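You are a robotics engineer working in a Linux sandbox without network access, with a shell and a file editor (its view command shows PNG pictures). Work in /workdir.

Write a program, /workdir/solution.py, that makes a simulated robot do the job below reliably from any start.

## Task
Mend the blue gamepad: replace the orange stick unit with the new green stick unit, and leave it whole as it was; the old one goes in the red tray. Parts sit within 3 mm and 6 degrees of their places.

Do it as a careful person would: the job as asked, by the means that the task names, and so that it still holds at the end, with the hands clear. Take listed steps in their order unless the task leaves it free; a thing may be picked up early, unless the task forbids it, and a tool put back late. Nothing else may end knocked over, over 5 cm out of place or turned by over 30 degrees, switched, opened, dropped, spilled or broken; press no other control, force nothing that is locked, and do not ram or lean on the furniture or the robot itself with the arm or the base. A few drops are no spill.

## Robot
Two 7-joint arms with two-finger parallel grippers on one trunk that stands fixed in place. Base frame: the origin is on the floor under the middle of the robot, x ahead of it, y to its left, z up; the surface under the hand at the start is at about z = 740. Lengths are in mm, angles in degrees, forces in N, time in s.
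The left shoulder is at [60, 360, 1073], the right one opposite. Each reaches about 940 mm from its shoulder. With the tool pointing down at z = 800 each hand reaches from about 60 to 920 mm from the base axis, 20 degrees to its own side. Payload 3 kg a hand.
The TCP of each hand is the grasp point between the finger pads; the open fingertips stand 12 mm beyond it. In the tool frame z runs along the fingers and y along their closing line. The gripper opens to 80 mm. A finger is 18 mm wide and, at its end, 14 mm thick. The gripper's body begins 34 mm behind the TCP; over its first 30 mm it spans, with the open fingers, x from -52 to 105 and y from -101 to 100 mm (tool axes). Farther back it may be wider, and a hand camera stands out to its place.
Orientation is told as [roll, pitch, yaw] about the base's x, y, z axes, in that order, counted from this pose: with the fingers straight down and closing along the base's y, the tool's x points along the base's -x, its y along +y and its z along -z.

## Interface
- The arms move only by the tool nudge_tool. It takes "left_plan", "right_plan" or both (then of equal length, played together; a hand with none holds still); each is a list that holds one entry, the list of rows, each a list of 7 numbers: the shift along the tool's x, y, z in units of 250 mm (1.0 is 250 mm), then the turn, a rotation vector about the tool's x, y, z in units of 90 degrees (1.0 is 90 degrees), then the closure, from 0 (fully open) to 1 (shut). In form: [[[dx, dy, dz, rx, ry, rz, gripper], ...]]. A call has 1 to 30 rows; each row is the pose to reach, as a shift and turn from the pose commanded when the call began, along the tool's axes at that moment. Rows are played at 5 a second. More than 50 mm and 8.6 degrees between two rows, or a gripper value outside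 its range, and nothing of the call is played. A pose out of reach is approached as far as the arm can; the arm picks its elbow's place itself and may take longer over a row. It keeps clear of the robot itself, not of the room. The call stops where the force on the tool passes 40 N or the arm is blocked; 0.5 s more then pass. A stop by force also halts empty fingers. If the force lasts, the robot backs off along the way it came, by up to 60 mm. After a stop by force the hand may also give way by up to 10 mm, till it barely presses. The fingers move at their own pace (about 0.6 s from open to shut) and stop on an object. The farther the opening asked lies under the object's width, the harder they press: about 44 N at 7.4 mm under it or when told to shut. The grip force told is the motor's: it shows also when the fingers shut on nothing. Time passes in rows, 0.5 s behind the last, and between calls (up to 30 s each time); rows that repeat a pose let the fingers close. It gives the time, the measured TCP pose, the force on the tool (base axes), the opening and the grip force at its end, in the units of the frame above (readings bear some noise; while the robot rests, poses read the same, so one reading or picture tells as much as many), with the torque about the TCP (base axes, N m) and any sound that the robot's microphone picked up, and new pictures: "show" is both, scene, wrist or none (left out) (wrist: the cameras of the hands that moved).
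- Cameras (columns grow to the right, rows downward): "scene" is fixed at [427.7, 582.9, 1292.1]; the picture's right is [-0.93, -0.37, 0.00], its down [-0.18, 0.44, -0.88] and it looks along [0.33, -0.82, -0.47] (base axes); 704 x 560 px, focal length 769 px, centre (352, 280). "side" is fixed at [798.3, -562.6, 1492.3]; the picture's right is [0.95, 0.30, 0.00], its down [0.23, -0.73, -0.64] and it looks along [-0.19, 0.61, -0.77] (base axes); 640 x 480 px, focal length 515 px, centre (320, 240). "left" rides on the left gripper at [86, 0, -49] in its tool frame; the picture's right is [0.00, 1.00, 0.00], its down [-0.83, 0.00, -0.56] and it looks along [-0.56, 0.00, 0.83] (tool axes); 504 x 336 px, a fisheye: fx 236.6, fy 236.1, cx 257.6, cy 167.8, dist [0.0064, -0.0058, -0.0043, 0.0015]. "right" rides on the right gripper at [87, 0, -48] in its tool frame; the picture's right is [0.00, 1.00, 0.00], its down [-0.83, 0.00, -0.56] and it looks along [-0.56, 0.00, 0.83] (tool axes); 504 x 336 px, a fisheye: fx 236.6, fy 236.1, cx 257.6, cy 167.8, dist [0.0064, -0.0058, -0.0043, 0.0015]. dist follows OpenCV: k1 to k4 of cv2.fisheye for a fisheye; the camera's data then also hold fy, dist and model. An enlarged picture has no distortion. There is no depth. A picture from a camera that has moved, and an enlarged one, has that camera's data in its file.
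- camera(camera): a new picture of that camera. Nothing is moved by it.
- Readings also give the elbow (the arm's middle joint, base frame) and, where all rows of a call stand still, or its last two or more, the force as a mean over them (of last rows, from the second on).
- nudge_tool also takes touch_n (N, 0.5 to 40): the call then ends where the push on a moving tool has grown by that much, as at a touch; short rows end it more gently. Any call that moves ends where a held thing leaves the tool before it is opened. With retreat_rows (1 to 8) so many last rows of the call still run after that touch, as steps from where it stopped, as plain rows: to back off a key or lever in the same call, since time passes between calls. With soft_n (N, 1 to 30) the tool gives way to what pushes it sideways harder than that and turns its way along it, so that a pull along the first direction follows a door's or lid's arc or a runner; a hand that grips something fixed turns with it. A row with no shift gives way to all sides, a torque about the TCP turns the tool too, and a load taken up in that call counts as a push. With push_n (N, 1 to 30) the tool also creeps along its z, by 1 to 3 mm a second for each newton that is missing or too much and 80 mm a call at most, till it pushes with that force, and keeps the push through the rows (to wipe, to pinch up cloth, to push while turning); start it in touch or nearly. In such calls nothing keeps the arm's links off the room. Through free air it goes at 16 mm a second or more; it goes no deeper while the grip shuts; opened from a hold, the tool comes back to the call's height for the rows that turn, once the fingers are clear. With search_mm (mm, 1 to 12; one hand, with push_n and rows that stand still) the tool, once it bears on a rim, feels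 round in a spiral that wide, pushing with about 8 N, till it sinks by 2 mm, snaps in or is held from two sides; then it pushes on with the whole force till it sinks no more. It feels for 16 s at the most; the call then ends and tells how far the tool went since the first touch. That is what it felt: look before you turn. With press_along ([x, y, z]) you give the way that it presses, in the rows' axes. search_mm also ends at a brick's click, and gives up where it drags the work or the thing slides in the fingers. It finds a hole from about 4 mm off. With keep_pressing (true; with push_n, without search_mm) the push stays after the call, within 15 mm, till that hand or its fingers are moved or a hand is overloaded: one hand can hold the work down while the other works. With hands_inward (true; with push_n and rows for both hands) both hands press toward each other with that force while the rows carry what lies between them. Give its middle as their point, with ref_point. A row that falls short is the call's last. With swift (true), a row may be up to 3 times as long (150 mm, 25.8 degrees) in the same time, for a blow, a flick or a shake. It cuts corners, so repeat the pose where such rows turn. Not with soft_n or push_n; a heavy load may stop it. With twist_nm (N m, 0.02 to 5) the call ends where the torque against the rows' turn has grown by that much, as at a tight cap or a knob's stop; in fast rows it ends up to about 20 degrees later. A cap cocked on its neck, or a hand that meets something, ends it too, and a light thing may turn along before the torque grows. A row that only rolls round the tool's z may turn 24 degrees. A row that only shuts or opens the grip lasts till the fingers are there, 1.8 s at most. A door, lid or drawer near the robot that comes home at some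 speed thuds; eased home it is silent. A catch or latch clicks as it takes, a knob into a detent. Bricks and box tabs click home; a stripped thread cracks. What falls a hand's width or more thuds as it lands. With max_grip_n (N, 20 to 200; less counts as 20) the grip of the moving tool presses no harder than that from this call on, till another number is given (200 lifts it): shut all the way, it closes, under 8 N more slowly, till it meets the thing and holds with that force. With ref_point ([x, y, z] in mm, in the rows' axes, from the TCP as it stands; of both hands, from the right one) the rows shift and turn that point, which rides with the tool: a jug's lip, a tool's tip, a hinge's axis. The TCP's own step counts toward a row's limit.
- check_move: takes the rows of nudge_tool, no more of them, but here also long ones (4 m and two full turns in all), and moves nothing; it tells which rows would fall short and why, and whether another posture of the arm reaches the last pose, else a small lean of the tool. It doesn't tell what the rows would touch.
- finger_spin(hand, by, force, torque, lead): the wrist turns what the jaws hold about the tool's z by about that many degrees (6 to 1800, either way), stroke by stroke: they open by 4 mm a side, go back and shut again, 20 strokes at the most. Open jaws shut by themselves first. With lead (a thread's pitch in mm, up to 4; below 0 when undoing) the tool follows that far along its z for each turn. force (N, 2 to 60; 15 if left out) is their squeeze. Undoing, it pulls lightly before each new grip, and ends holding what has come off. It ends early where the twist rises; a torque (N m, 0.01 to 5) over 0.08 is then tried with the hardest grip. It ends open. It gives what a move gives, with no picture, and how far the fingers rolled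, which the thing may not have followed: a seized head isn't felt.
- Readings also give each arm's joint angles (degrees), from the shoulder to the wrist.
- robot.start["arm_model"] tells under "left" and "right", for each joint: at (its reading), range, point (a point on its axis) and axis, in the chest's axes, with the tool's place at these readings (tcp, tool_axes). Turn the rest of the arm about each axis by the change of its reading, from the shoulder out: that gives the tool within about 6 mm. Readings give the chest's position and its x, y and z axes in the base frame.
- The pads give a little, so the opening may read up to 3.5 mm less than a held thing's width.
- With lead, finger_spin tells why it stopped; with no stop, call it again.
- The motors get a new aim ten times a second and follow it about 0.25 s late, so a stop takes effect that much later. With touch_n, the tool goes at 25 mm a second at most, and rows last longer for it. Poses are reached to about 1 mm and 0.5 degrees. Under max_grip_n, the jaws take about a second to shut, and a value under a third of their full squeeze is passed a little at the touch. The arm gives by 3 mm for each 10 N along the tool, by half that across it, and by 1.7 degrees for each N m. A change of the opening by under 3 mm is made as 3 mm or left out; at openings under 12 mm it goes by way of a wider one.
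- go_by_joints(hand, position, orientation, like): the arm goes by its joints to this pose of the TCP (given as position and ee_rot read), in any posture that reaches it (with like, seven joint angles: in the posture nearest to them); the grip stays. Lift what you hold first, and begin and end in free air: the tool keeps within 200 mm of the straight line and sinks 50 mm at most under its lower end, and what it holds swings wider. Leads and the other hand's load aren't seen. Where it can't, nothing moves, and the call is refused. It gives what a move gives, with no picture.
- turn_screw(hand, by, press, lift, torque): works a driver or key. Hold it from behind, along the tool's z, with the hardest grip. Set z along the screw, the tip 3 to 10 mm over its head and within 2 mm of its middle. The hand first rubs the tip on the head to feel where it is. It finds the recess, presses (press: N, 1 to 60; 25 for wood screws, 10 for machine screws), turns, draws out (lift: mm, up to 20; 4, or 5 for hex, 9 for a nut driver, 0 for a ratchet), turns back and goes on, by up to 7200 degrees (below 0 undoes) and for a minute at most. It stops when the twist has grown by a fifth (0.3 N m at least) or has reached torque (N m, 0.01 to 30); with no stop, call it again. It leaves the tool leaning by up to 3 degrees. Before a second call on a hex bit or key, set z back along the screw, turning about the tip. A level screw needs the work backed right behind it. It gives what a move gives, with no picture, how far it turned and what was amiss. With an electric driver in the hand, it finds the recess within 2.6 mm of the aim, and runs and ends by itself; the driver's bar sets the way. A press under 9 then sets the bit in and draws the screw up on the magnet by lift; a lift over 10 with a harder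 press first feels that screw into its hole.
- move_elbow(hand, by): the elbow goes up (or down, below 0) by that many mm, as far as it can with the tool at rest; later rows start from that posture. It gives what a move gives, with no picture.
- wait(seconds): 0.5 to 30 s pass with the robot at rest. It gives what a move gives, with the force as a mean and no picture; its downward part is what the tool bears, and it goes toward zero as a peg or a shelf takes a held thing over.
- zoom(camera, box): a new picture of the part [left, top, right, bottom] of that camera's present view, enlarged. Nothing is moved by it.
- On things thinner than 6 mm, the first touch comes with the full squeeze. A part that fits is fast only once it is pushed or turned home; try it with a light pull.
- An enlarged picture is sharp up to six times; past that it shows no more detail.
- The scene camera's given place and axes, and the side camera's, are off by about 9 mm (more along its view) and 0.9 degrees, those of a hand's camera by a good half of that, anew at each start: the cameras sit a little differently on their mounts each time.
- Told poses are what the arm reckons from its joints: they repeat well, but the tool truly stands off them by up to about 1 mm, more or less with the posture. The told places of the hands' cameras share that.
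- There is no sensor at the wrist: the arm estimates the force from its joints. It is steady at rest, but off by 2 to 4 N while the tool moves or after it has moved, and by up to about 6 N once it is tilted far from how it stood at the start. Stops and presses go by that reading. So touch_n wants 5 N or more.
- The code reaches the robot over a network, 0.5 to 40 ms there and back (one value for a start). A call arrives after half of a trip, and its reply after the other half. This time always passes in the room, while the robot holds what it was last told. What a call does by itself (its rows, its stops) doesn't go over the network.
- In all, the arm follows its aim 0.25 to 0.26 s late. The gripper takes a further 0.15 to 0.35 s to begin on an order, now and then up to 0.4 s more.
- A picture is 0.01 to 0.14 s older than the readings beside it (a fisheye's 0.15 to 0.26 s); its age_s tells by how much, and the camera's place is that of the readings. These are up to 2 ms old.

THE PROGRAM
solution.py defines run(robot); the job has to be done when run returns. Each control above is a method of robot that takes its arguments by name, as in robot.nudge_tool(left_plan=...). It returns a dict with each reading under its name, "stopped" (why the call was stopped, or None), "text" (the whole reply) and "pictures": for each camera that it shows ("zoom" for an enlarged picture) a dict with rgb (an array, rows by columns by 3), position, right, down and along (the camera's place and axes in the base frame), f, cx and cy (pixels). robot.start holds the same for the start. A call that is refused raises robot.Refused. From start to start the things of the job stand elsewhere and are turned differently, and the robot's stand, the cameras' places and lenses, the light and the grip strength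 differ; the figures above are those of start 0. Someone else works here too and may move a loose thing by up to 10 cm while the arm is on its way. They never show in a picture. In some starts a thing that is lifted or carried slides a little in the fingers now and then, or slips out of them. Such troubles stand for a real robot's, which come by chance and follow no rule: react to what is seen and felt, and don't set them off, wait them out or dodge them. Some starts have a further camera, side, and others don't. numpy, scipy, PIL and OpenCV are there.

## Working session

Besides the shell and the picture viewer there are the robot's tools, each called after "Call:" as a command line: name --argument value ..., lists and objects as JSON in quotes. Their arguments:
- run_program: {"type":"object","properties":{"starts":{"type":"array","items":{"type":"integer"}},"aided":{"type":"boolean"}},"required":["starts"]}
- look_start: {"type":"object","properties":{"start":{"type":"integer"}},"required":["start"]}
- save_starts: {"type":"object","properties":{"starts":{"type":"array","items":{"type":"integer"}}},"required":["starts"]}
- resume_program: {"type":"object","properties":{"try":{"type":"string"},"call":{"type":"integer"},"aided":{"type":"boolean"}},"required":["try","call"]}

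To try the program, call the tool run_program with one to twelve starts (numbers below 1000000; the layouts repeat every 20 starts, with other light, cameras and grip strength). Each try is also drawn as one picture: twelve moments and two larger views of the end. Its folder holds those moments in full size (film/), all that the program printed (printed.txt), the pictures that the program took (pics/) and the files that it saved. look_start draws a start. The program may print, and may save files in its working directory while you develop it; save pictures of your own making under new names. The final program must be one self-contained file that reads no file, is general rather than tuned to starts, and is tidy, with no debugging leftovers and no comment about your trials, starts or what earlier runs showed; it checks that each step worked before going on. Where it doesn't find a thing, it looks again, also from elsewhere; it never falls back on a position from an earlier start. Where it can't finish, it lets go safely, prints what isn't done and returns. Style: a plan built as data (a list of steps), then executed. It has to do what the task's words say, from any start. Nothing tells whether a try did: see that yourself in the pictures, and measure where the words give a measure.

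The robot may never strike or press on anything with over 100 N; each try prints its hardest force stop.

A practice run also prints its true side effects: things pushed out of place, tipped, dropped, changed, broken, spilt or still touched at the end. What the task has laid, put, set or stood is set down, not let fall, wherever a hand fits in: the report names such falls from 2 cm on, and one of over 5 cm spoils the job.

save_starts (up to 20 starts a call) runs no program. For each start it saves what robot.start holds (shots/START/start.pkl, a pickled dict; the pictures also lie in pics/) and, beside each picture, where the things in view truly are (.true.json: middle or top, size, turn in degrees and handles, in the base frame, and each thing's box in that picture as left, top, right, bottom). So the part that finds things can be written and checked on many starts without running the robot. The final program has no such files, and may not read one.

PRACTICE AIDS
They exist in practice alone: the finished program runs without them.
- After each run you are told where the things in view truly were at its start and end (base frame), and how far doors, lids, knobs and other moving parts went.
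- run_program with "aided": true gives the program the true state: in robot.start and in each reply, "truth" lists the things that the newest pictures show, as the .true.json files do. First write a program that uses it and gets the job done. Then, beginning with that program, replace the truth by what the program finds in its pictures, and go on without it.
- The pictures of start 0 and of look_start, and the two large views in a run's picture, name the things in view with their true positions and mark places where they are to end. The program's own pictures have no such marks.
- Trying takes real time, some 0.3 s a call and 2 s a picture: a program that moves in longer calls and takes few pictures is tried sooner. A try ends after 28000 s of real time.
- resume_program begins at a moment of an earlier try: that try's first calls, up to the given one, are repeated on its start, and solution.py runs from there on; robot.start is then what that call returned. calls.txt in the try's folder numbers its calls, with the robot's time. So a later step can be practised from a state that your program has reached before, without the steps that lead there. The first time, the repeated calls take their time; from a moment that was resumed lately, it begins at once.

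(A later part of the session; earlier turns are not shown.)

View /workdir/pics/all_scene.png

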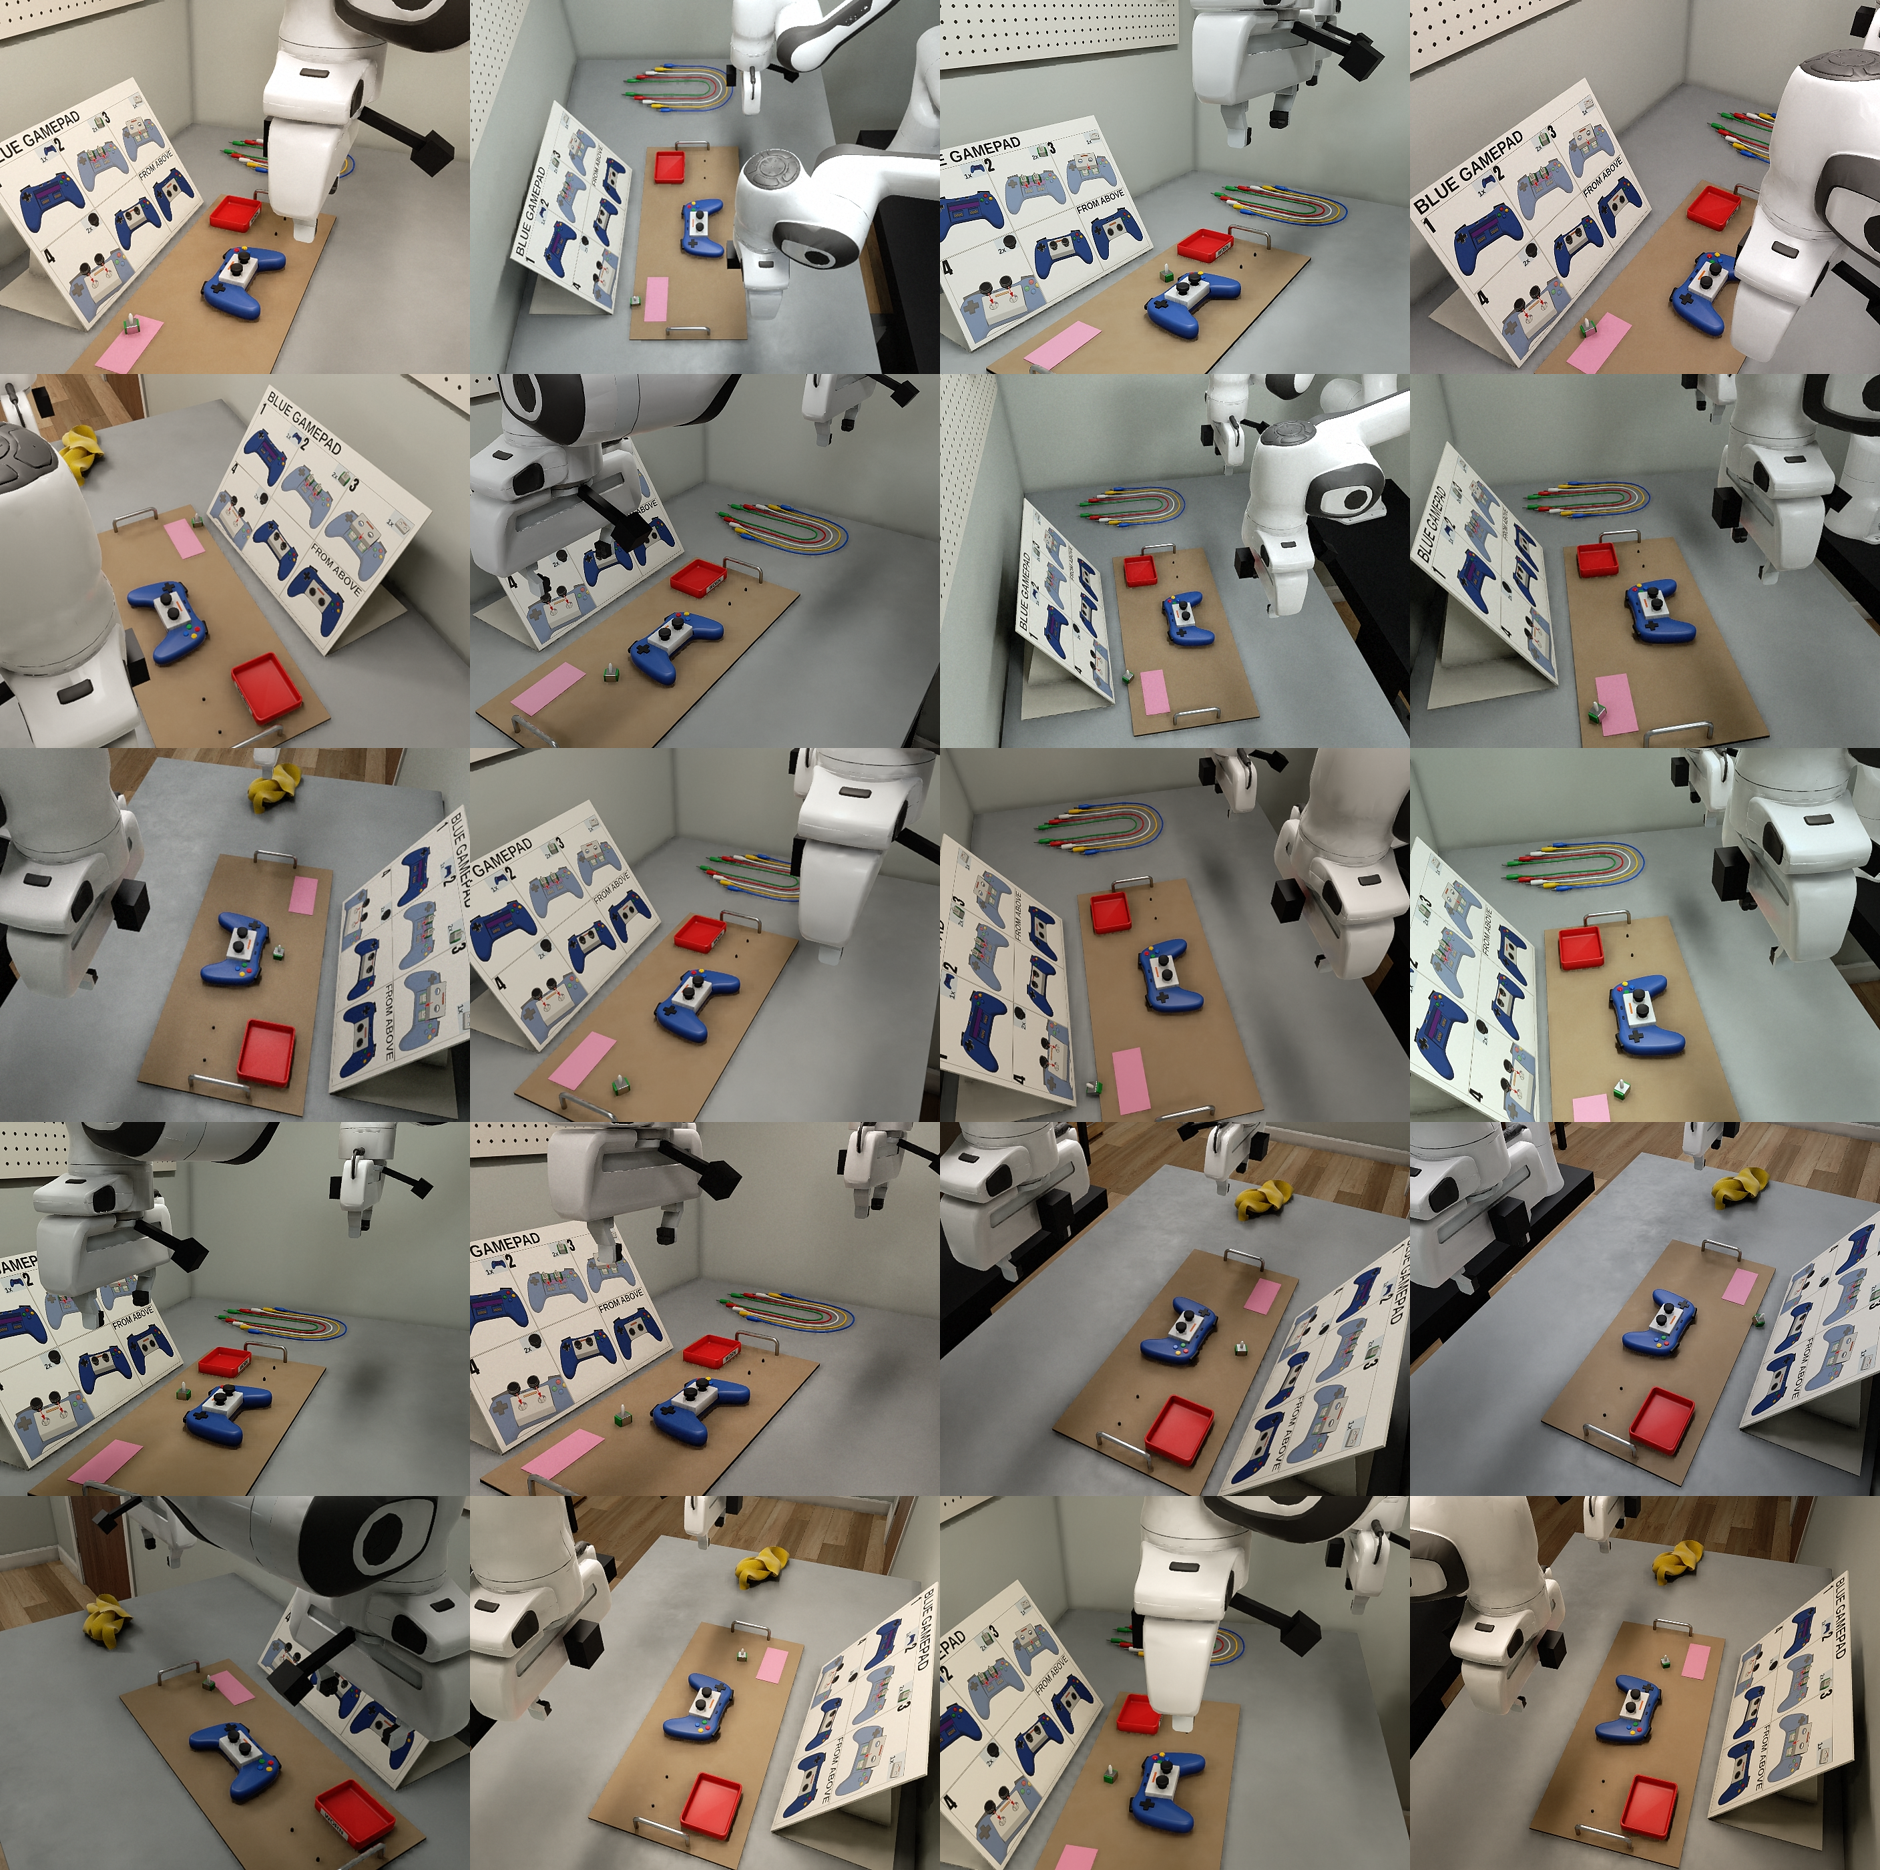

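View /workdir/pics/all_right.png

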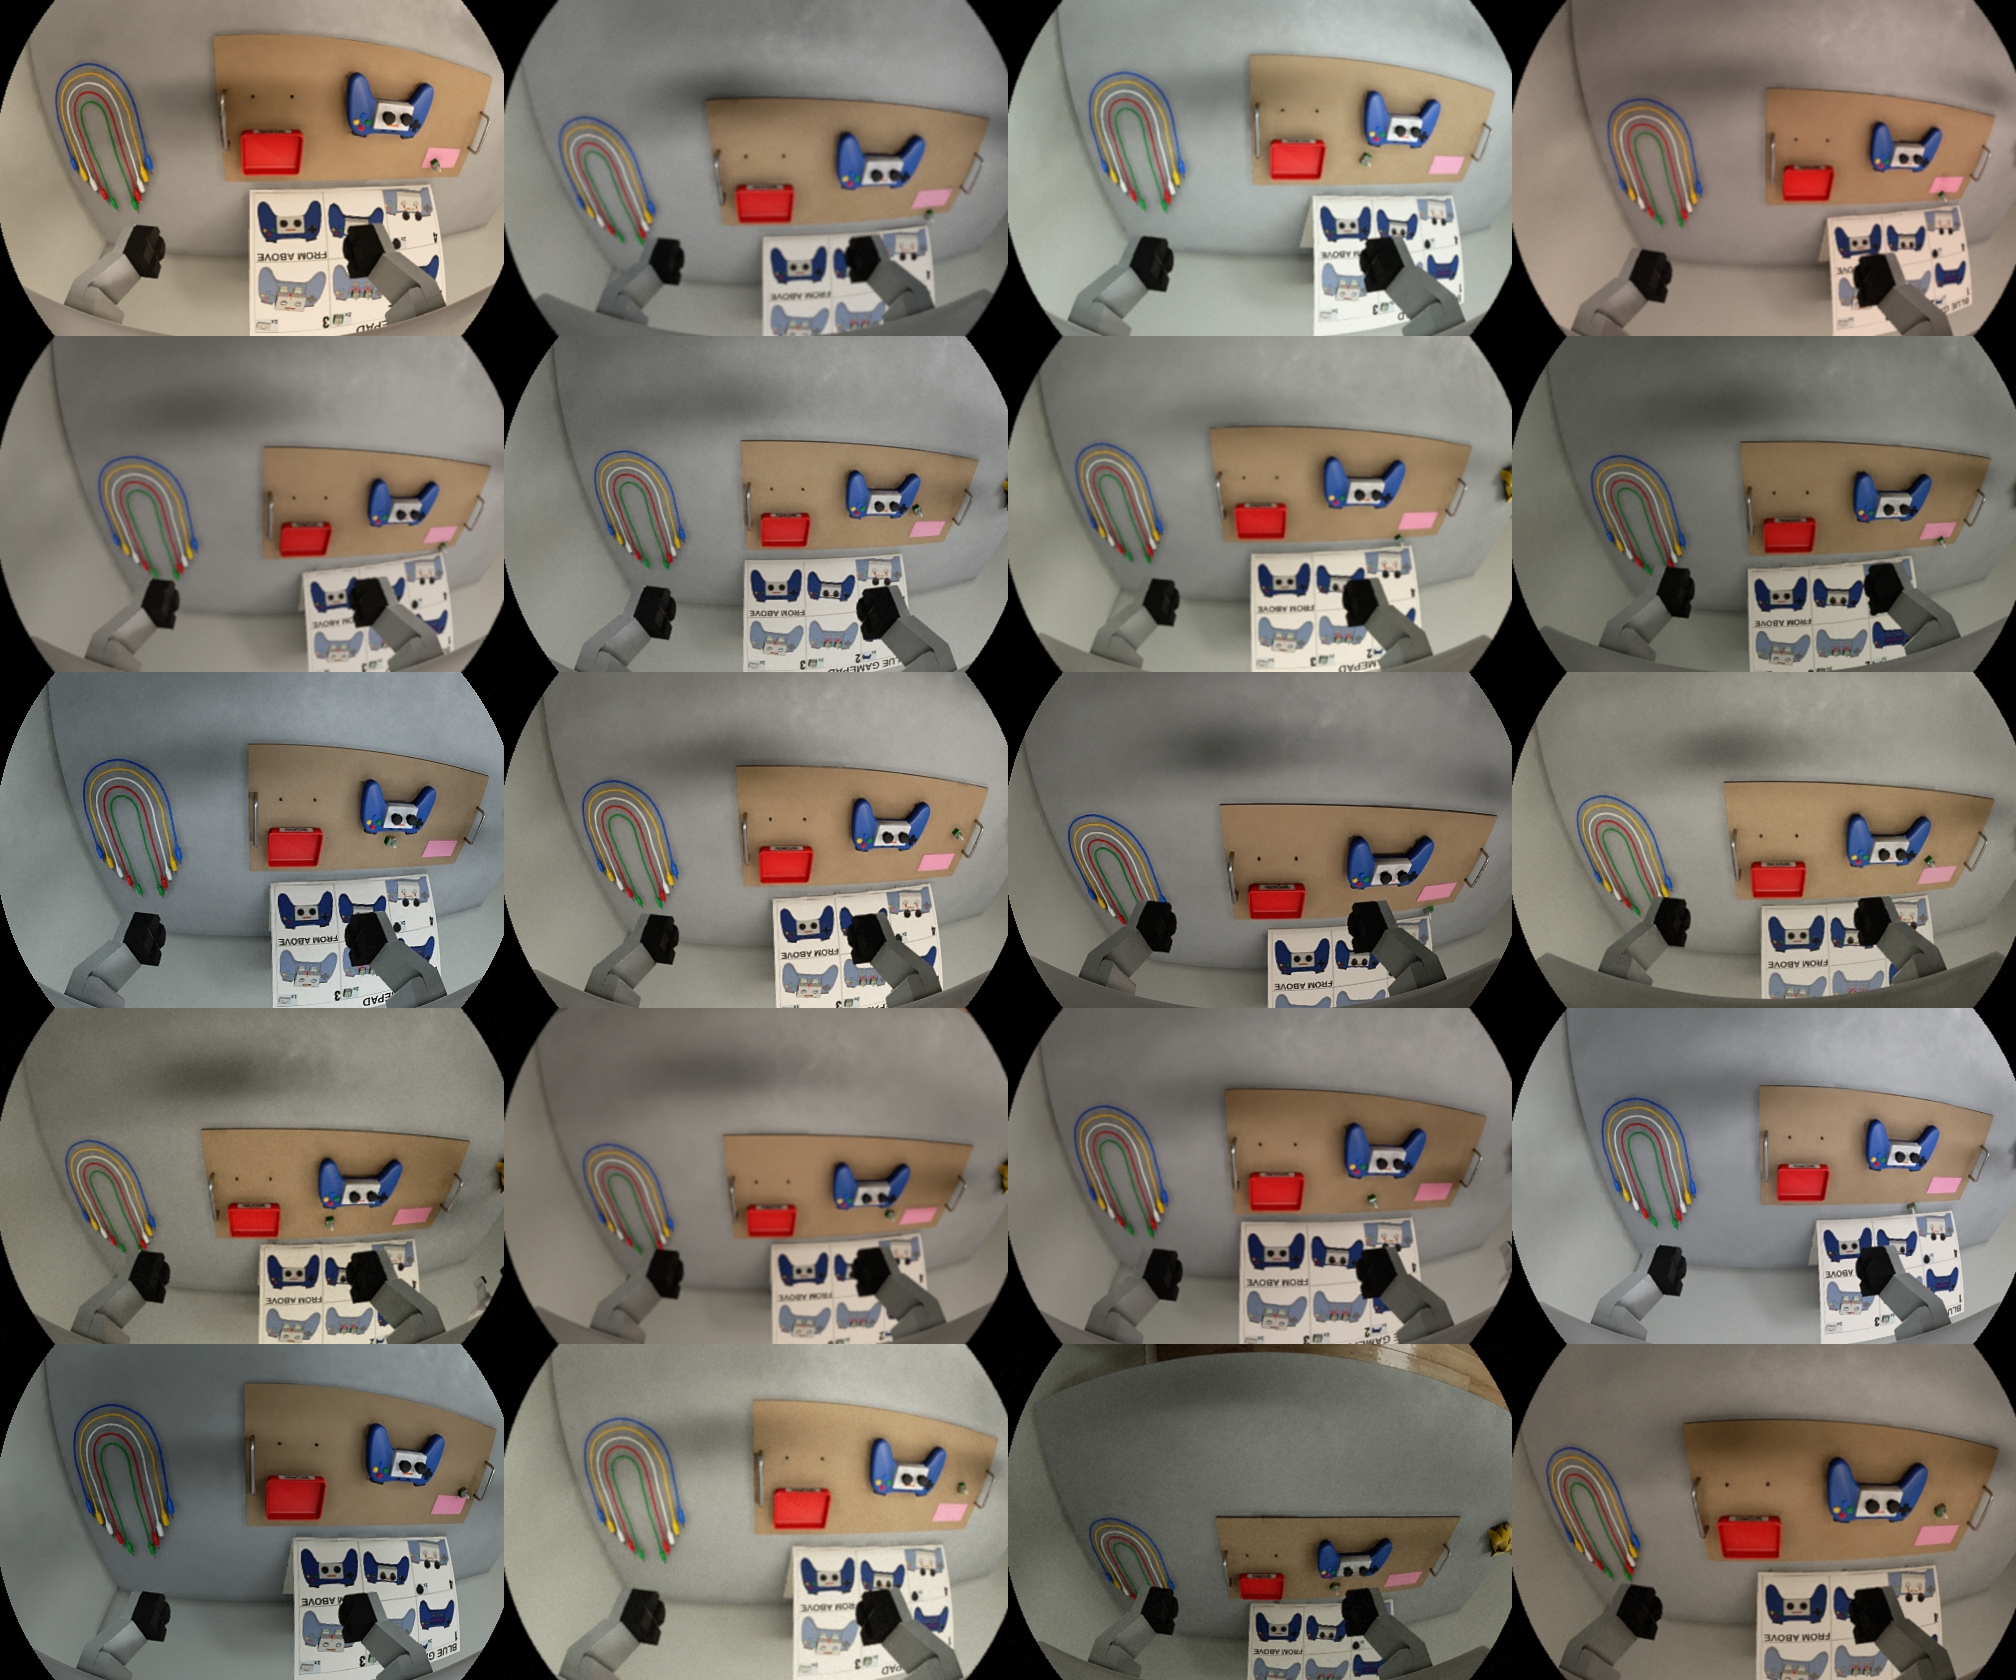

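```bash
cd /workdir; mkdir -p dev; cat > dev/lib0.py <<'E'
import numpy as np, cv2, pickle
from scipy.spatial.transform import Rotation as Rot
from PIL import Image
DOWN = np.diag([-1.0, 1.0, -1.0])
def rot_of(rpy): return Rot.from_euler('xyz', rpy, degrees=True).as_matrix() @ DOWN
def yawed(yaw, pitch=0, roll=0):
    return Rot.from_euler('z', yaw, degrees=True).as_matrix() @ rot_of([roll,pitch,0])
class Arm:
    def __init__(s, robot, side):
        s.robot=robot; s.side=side; s.last=robot.start
        s.p=np.array(robot.start[side+'_position'],float); s.R=rot_of(robot.start[side+'_ee_rot'])
        s.g=1-robot.start[side+'_opening']/80
        s.g=min(1,max(0,s.g))
    def meas(s): return np.array(s.last[s.side+'_position'],float), rot_of(s.last[s.side+'_ee_rot'])
    def go(s,p=None,R=None,g=None,step=40,hold=0,**kw):
        p=s.p if p is None else np.array(p,float); R=s.R if R is None else R; g=s.g if g is None else g
        d=s.R.T@(p-s.p); rv=Rot.from_matrix(s.R.T@R).as_rotvec(degrees=True)
        n=int(max(1,np.ceil(np.linalg.norm(d)/step),np.ceil(np.linalg.norm(rv)/8)))
        rows=[[*(d*k/n/250),*(rv*k/n/90),g] for k in range(1,n+1)]
        rows+= [rows[-1]]*hold
        rows=[[float(v) for v in r] for r in rows]
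        r=s.robot.nudge_tool(**{s.side+'_plan':[rows]},**kw)
        s.last=r; s.g=g
        if r['stopped']: s.p,s.R=s.meas()
        else: s.p,s.R=p,R
        m=s.meas()
        print(s.side,'->',np.round(p,1),'at',m[0],r[s.side+'_ee_rot'],'F',r[s.side+'_ft_force'],'open',r[s.side+'_opening'],r[s.side+'_finger_force'],'stopped',r['stopped'], 't',r['time_s'])
        extra=[l for l in r['text'].split('\n') if not l.startswith(('left_','right_','time_s','chest'))]
        if extra: print('     ',extra)
        return r
def save(name,pic):
    Image.fromarray(np.asarray(pic['rgb'])).save(name+'.png')
    pickle.dump(pic,open(name+'.pkl','wb'))
E
cat dev/lib0.py > solution.py; cat >> solution.py <<'E'
def run(robot):
    L=Arm(robot,'left'); Rr=Arm(robot,'right')
    print(robot.start['text'])
    Rr.go([560,-380,1050])
    L.go([480,330,1100])
    for i,b in enumerate([[0,200,160,360],[90,150,230,290],[160,130,300,270],[50,350,200,490],[150,260,310,390],[280,350,440,490],[160,450,240,520]]):
        r=robot.zoom(camera='scene',box=b); save(f'z{i}',r['pictures']['zoom'])
        print(r['text']); print({k:(v.shape if k=='rgb' else v) for k,v in r['pictures']['zoom'].items()})
    r=Rr.go([676,-50,900],show='wrist'); save('w0',r['pictures']['right'])
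    r=robot.zoom(camera='right',box=[180,40,340,200]); save('w0z',r['pictures']['zoom'])
    print({k:(v.shape if k=='rgb' else v) for k,v in r['pictures']['zoom'].items()})
    r=Rr.go([676,-50,830],show='wrist'); save('w1',r['pictures']['right'])
    r=robot.zoom(camera='right',box=[180,80,340,240]); save('w1z',r['pictures']['zoom'])
    r=Rr.go([720,-50,980],R=yawed(0,-25),show='wrist'); save('w2',r['pictures']['right'])
E
```

```text
(no output)
```

Call:
run_program --starts '[0]' --aided true

```text
start 0: the program ran to its end; ended at 11 s after 14 calls; force stops 0; side effects: none; picture: runs/002_start0/film.png
truly, at the start (base frame, mm): green stick unit middle [787.0, 112.0, 763.0], turned 38.0 degrees; black thumb grip middle [676.0, -32.0, 787.0], turned -90.0 degrees; black thumb grip middle [676.0, -67.0, 787.0], turned -90.0 degrees; stick cover middle [679.0, -50.0, 771.0], turned -90.0 degrees; mend tray top [760.0, -245.0, 750.0], turned -90.0 degrees; red tray middle [760.0, -245.0, 757.0], turned -90.0 degrees; blue gamepad middle [672.0, -50.0, 760.0], turned -90.0 degrees; brown work board middle [700.0, -50.0, 762.0], turned -90.0 degrees; blue jack plug middle [788.0, -476.0, 746.0], turned -90.0 degrees; yellow jack plug middle [816.0, -494.0, 746.0], turned -90.0 degrees; blue gamepad leaflet middle [947.0, -74.0, 873.0], turned -90.0 degrees; blue patch lead middle [653.0, -578.0, 742.0]; yellow patch lead middle [678.0, -578.0, 742.0]; white patch lead middle [704.0, -578.0, 742.0]; white jack plug middle [844.0, -512.0, 746.0], turned -90.0 degrees; red patch lead middle [731.0, -578.0, 742.0]
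truly, at the end (base frame, mm): green stick unit middle [787.0, 112.0, 763.0], turned 38.0 degrees; green stick unit middle [676.0, -67.0, 772.0], turned -90.0 degrees; black thumb grip middle [676.0, -32.0, 787.0], turned -90.0 degrees; black thumb grip middle [676.0, -67.0, 787.0], turned -90.0 degrees; stick cover middle [679.0, -50.0, 771.0], turned -90.0 degrees; orange stick unit middle [676.0, -32.0, 772.0], turned -90.0 degrees; mend tray top [760.0, -245.0, 750.0], turned -90.0 degrees; blue gamepad middle [672.0, -50.0, 760.0], turned -90.0 degrees; brown work board middle [700.0, -50.0, 762.0], turned -90.0 degrees; blue gamepad leaflet middle [947.0, -74.0, 873.0], turned -90.0 degrees; red tray middle [760.0, -245.0, 757.0], turned -90.0 degrees; yellow cloth middle [649.0, 501.0, 763.0], its own corners [[648.0, 508.0, 741.0], [619.0, 407.0, 741.0], [632.0, 477.0, 800.0], [670.0, 619.0, 741.0]], 22% lying open
97, -0.8807]), 'along': array([ 0.3275, -0.8175, -0.4737]), 'f': 3077.2, 'cx': 1120.0, 'cy': 520.0, 'age_s': 0.072, 'rgb': (560, 704, 3)}
4.00 times; it has an f, cx and cy of its own
{'position': array([ 427.7,  582.9, 1292.1]), 'right': array([-0.9283, -0.3719,  0.    ]), 'down': array([-0.1762,  0.4397, -0.8807]), 'along': array([ 0.3275, -0.8175, -0.4737]), 'f': 3077.2, 'cx': 840.0, 'cy': 600.0, 'age_s': 0.087, 'rgb': (560, 704, 3)}
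4.00 times; it has an f, cx and cy of its own
{'position': array([ 427.7,  582.9, 1292.1]), 'right': array([-0.9283, -0.3719,  0.    ]), 'down': array([-0.1762,  0.4397, -0.8807]), 'along': array([ 0.3275, -0.8175, -0.4737]), 'f': 3077.2, 'cx': 1260.0, 'cy': -280.0, 'age_s': 0.113, 'rgb': (560, 704, 3)}
4.31 times; it has an f, cx and cy of its own
{'position': array([ 427.7,  582.9, 1292.1]), 'right': array([-0.9283, -0.3719,  0.    ]), 'down': array([-0.1762,  0.4397, -0.8807]), 'along': array([ 0.3275, -0.8175, -0.4737]), 'f': 3313.9, 'cx': 877.5, 'cy': 86.2, 'age_s': 0.092, 'rgb': (560, 704, 3)}
4.00 times; it has an f, cx and cy of its own
{'position': array([ 427.7,  582.9, 1292.1]), 'right': array([-0.9283, -0.3719,  0.    ]), 'down': array([-0.1762,  0.4397, -0.8807]), 'along': array([ 0.3275, -0.8175, -0.4737]), 'f': 3077.2, 'cx': 320.0, 'cy': -280.0, 'age_s': 0.087, 'rgb': (560, 704, 3)}
8.00 times; it has an f, cx and cy of its own
{'position': array([ 427.7,  582.9, 1292.1]), 'right': array([-0.9283, -0.3719,  0.    ]), 'down': array([-0.1762,  0.4397, -0.8807]), 'along': array([ 0.3275, -0.8175, -0.4737]), 'f': 6154.3, 'cx': 1568.0, 'cy': -1360.0, 'age_s': 0.083, 'rgb': (560, 704, 3)}
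right -> [676. -50. 900.] at [676.4 -49.4 900.3] [-0.1, 0.1, -0.1] F [-2.3, -1.3, 0.5] open 80.0 0.0 stopped None t 7.9
      ["right joints allow a turn about the tool's z of: [120.0, -260.0]"]
{'position': array([589.8, -48.9, 948.2]), 'right': array([-0.,  1., -0.]), 'down': array([8.280e-01, 1.000e-04, 5.607e-01]), 'along': array([ 5.607e-01,  1.000e-04, -8.280e-01]), 'f': 642.6, 'cx': 243.4, 'cy': 408.1, 'age_s': 0.201, 'rgb': (504, 504, 3)}
right -> [676. -50. 830.] at [676.6 -49.9 830.1] [0.0, 0.0, 0.0] F [-2.7, -2.0, 0.8] open 80.0 0.1 stopped None t 9.1
      ["right joints allow a turn about the tool's z of: [120.0, -260.0]"]
right -> [720. -50. 980.] at [720.5 -49.8 980.3] [-0.1, -25.1, -0.1] F [-2.4, -0.3, 0.8] open 80.0 0.1 stopped None t 10.8
      ["right joints allow a turn about the tool's z of: [120.0, -270.0]"]
```

```bash
cd /workdir; ls runs/002_start0 runs/002_start0/*/; cat runs/002_start0/calls.txt; python3 -c "
from PIL import Image
d='runs/002_start0/'
im=Image.new('RGB',(704*3,560*2))
for i in range(6): im.paste(Image.open(d+f'z{i}.png'),((i%3)*704,(i//3)*560))
im.save('pics/t.png')
im=Image.new('RGB',(704*3,560*2))
for i,n in enumerate(['z6','w0','w0z','w1','w1z','w2']): im.paste(Image.open(d+f'{n}.png'),((i%3)*704,(i//3)*560))
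im.save('pics/t2.png')
"
```

```text
runs/002_start0:
calls.txt
film
film.png
pics
printed.txt
solution.py
w0.pkl
w0.png
w0z.pkl
w0z.png
w1.pkl
w1.png
w1z.pkl
w1z.png
w2.pkl
w2.png
z0.pkl
z0.png
z1.pkl
z1.png
z2.pkl
z2.png
z3.pkl
z3.png
z4.pkl
z4.png
z5.pkl
z5.png
z6.pkl
z6.png

runs/002_start0/film/:
00_0s.png
01_0s.png
02_0s.png
03_8s.png
04_8s.png
05_8s.png
06_8s.png
07_8s.png
08_8s.png
09_11s.png
10_11s.png
11_11s.png

runs/002_start0/pics/:
000_left.json
000_left.png
000_right.json
000_right.png
000_scene.json
000_scene.png
000_side.json
000_side.png
003_zoom.json
003_zoom.png
004_zoom.json
004_zoom.png
005_zoom.json
005_zoom.png
006_zoom.json
006_zoom.png
007_zoom.json
007_zoom.png
008_zoom.json
008_zoom.png
009_zoom.json
009_zoom.png
010_right.json
010_right.png
012_zoom.json
012_zoom.png
013_right.json
013_right.png
014_zoom.json
014_zoom.png
015_right.json
015_right.png
1 1.4 s nudge_tool
2 2.9 s nudge_tool
3 2.9 s zoom
4 3.2 s zoom
5 3.6 s zoom
6 3.9 s zoom
7 4.3 s zoom
8 4.6 s zoom
9 5.0 s zoom
10 7.9 s nudge_tool
11 8.0 s zoom
12 9.1 s nudge_tool
13 9.3 s zoom
14 10.8 s nudge_tool
```

View /workdir/pics/t.png

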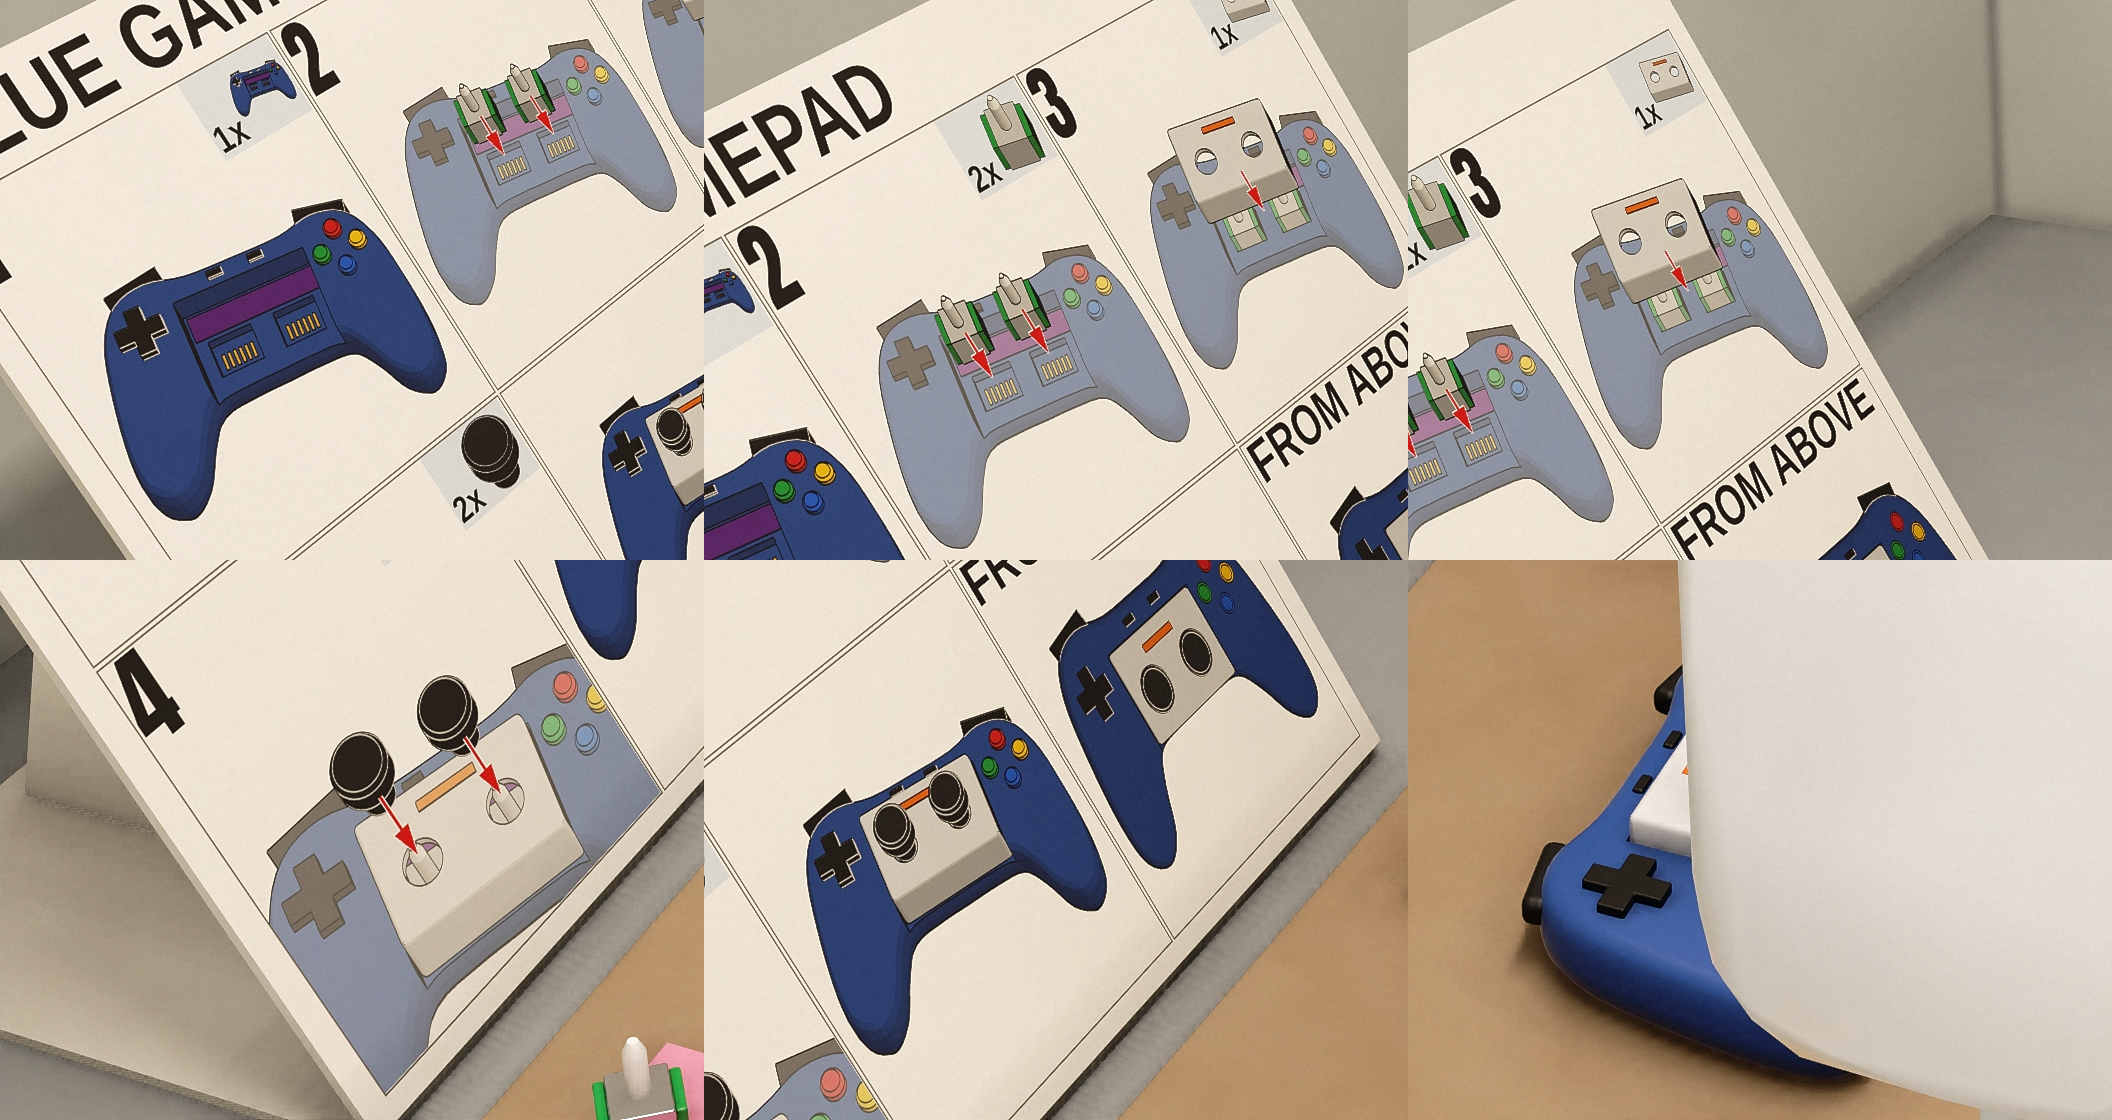

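View /workdir/pics/t2.png

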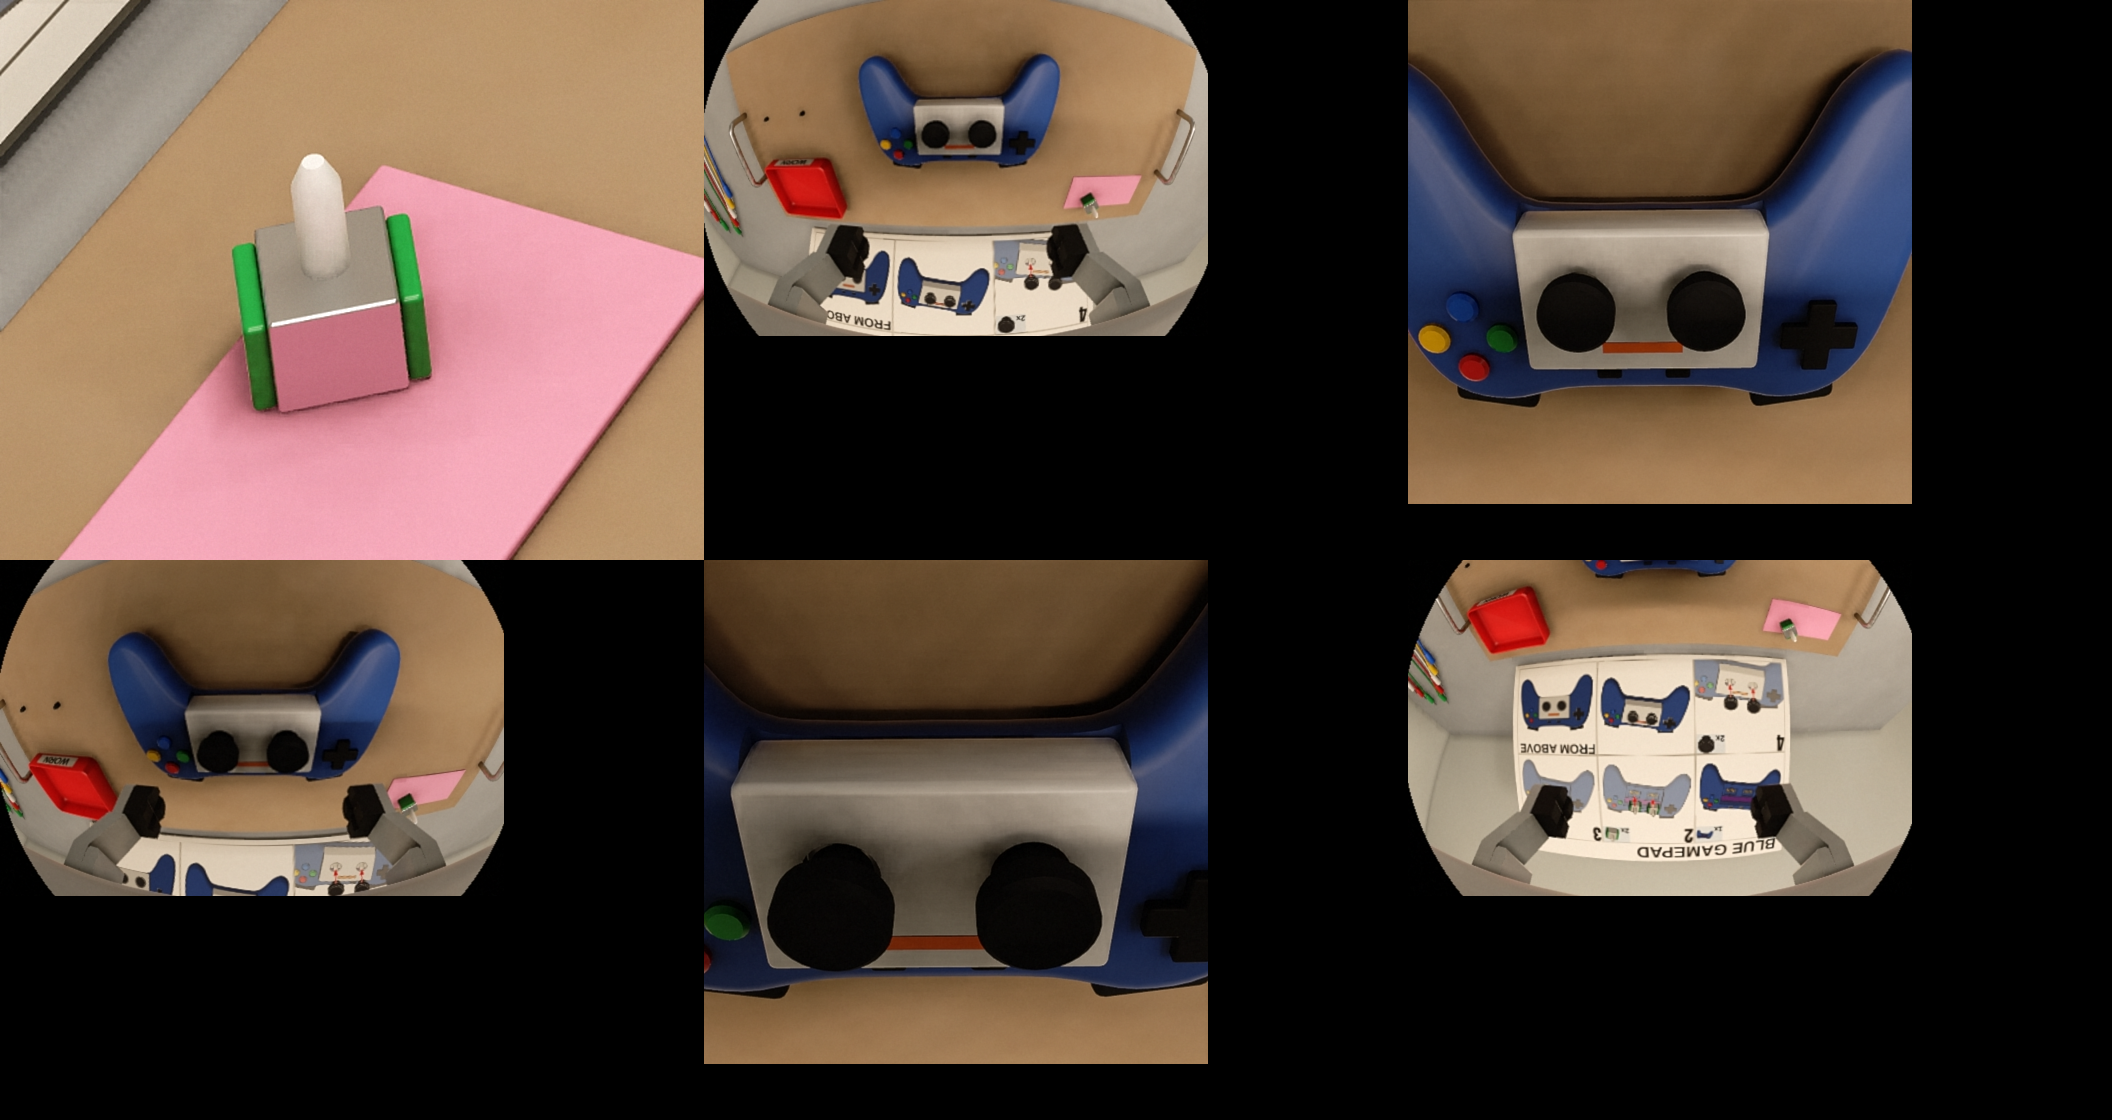

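```bash
cd /workdir; cat >> dev/lib0.py <<'E'
def project(pic,P):
    d=np.asarray(P,float)-pic['position']
    x,y,z=d@pic['right'],d@pic['down'],d@pic['along']
    if pic.get('model')=='fisheye':
        r=np.hypot(x,y); th=np.arctan2(r,z); k=pic['dist']
        td=th*(1+k[0]*th**2+k[1]*th**4+k[2]*th**6+k[3]*th**8); s=td/np.maximum(r,1e-9)
        return np.stack([pic['cx']+pic['f']*x*s,pic['cy']+pic['fy']*y*s],-1)
    return np.stack([pic['cx']+pic['f']*x/z,pic['cy']+pic['f']*y/z],-1)
def zoom_at(robot,cam,pic,P,half,name):
    u,v=project(pic,P); H,W=pic['rgb'].shape[:2]
    u=min(max(u,half),W-half); v=min(max(v,half),H-half)
    r=robot.zoom(camera=cam,box=[int(u-half),int(v-half),int(u+half),int(v+half)])
    save(name,r['pictures']['zoom']); return r
def truth(r,keys=('stick','thumb','blue gamepad')):
    for t in r.get('truth',[]) if isinstance(r.get('truth'),list) else r.get('truth',{}).get('things',[]):
        if any(k in t['name'] for k in keys) and 'leaflet' not in t['name']: print('   T',t['name'],t.get('centre'),t.get('yaw'),t.get('tilt'),t.get('foot_top_z'))
E
cat dev/lib0.py > solution.py; cat >> solution.py <<'E'
def run(robot):
    L=Arm(robot,'left'); Rr=Arm(robot,'right')
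    print(robot.start['truth'])
    L.go([420,400,1100])
    r=Rr.go([700,-245,850],show='wrist'); p=r['pictures']['right']; save('a0',p)
    zoom_at(robot,'right',p,[660,-245,746],70,'a1')
    zoom_at(robot,'right',p,[740,-245,756],70,'a2')
    r=Rr.go([660,-245,800],R=yawed(0,-30),show='wrist'); p=r['pictures']['right']; save('a3',p)
    zoom_at(robot,'right',p,[660,-245,746],70,'a4')
    Rr.go([660,-245,860])
    r=Rr.go([640,-50,790],R=yawed(0,-35),show='wrist'); p=r['pictures']['right']; save('a5',p)
    zoom_at(robot,'right',p,[676,-50,780],80,'a6')
    Rr.go([600,-50,860])
    r=Rr.go([780,112,830],R=yawed(0,0),show='wrist'); p=r['pictures']['right']; 
    zoom_at(robot,'right',p,[787,112,763],42,'a7')
    r=Rr.go([780,112,830],R=yawed(0,0),show='both'); 
    zoom_at(robot,'side',r['pictures']['side'],[787,112,763],40,'a8')
    r=Rr.go([720,112,830],R=yawed(0,0)); 
    r=Rr.go([740,112,830],R=yawed(-60,0),show='wrist');  p=r['pictures']['right']; 
    zoom_at(robot,'right',p,[787,112,763],42,'a9')
    r=Rr.go([740,112,830],R=yawed(60,0),show='wrist');  p=r['pictures']['right']; 
    zoom_at(robot,'right',p,[787,112,763],42,'a10')
E
cat > dev/mont.py <<'E'
import sys
from PIL import Image, ImageDraw
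def mont(files,out,cols=4,cell=(504,504)):
    rows=(len(files)+cols-1)//cols
    im=Image.new('RGB',(cell[0]*cols,cell[1]*rows))
    for i,f in enumerate(files):
        try: a=Image.open(f).convert('RGB')
        except Exception as e: continue
        s=min(cell[0]/a.width,cell[1]/a.height); a=a.resize((int(a.width*s),int(a.height*s)),Image.LANCZOS)
        ImageDraw.Draw(a).text((3,3),'/'.join(f.replace('runs/','').replace('pics/','').split('/')[-2:]),fill=(255,255,0))
        im.paste(a,((i%cols)*cell[0],(i//cols)*cell[1]))
    im.save(out)
if __name__=='__main__':
    cols=int(sys.argv[1]); c=sys.argv[2].split('x'); mont(sys.argv[3:],'/workdir/pics/t.png',cols,(int(c[0]),int(c[-1])))
E
```

```text
(no output)
```

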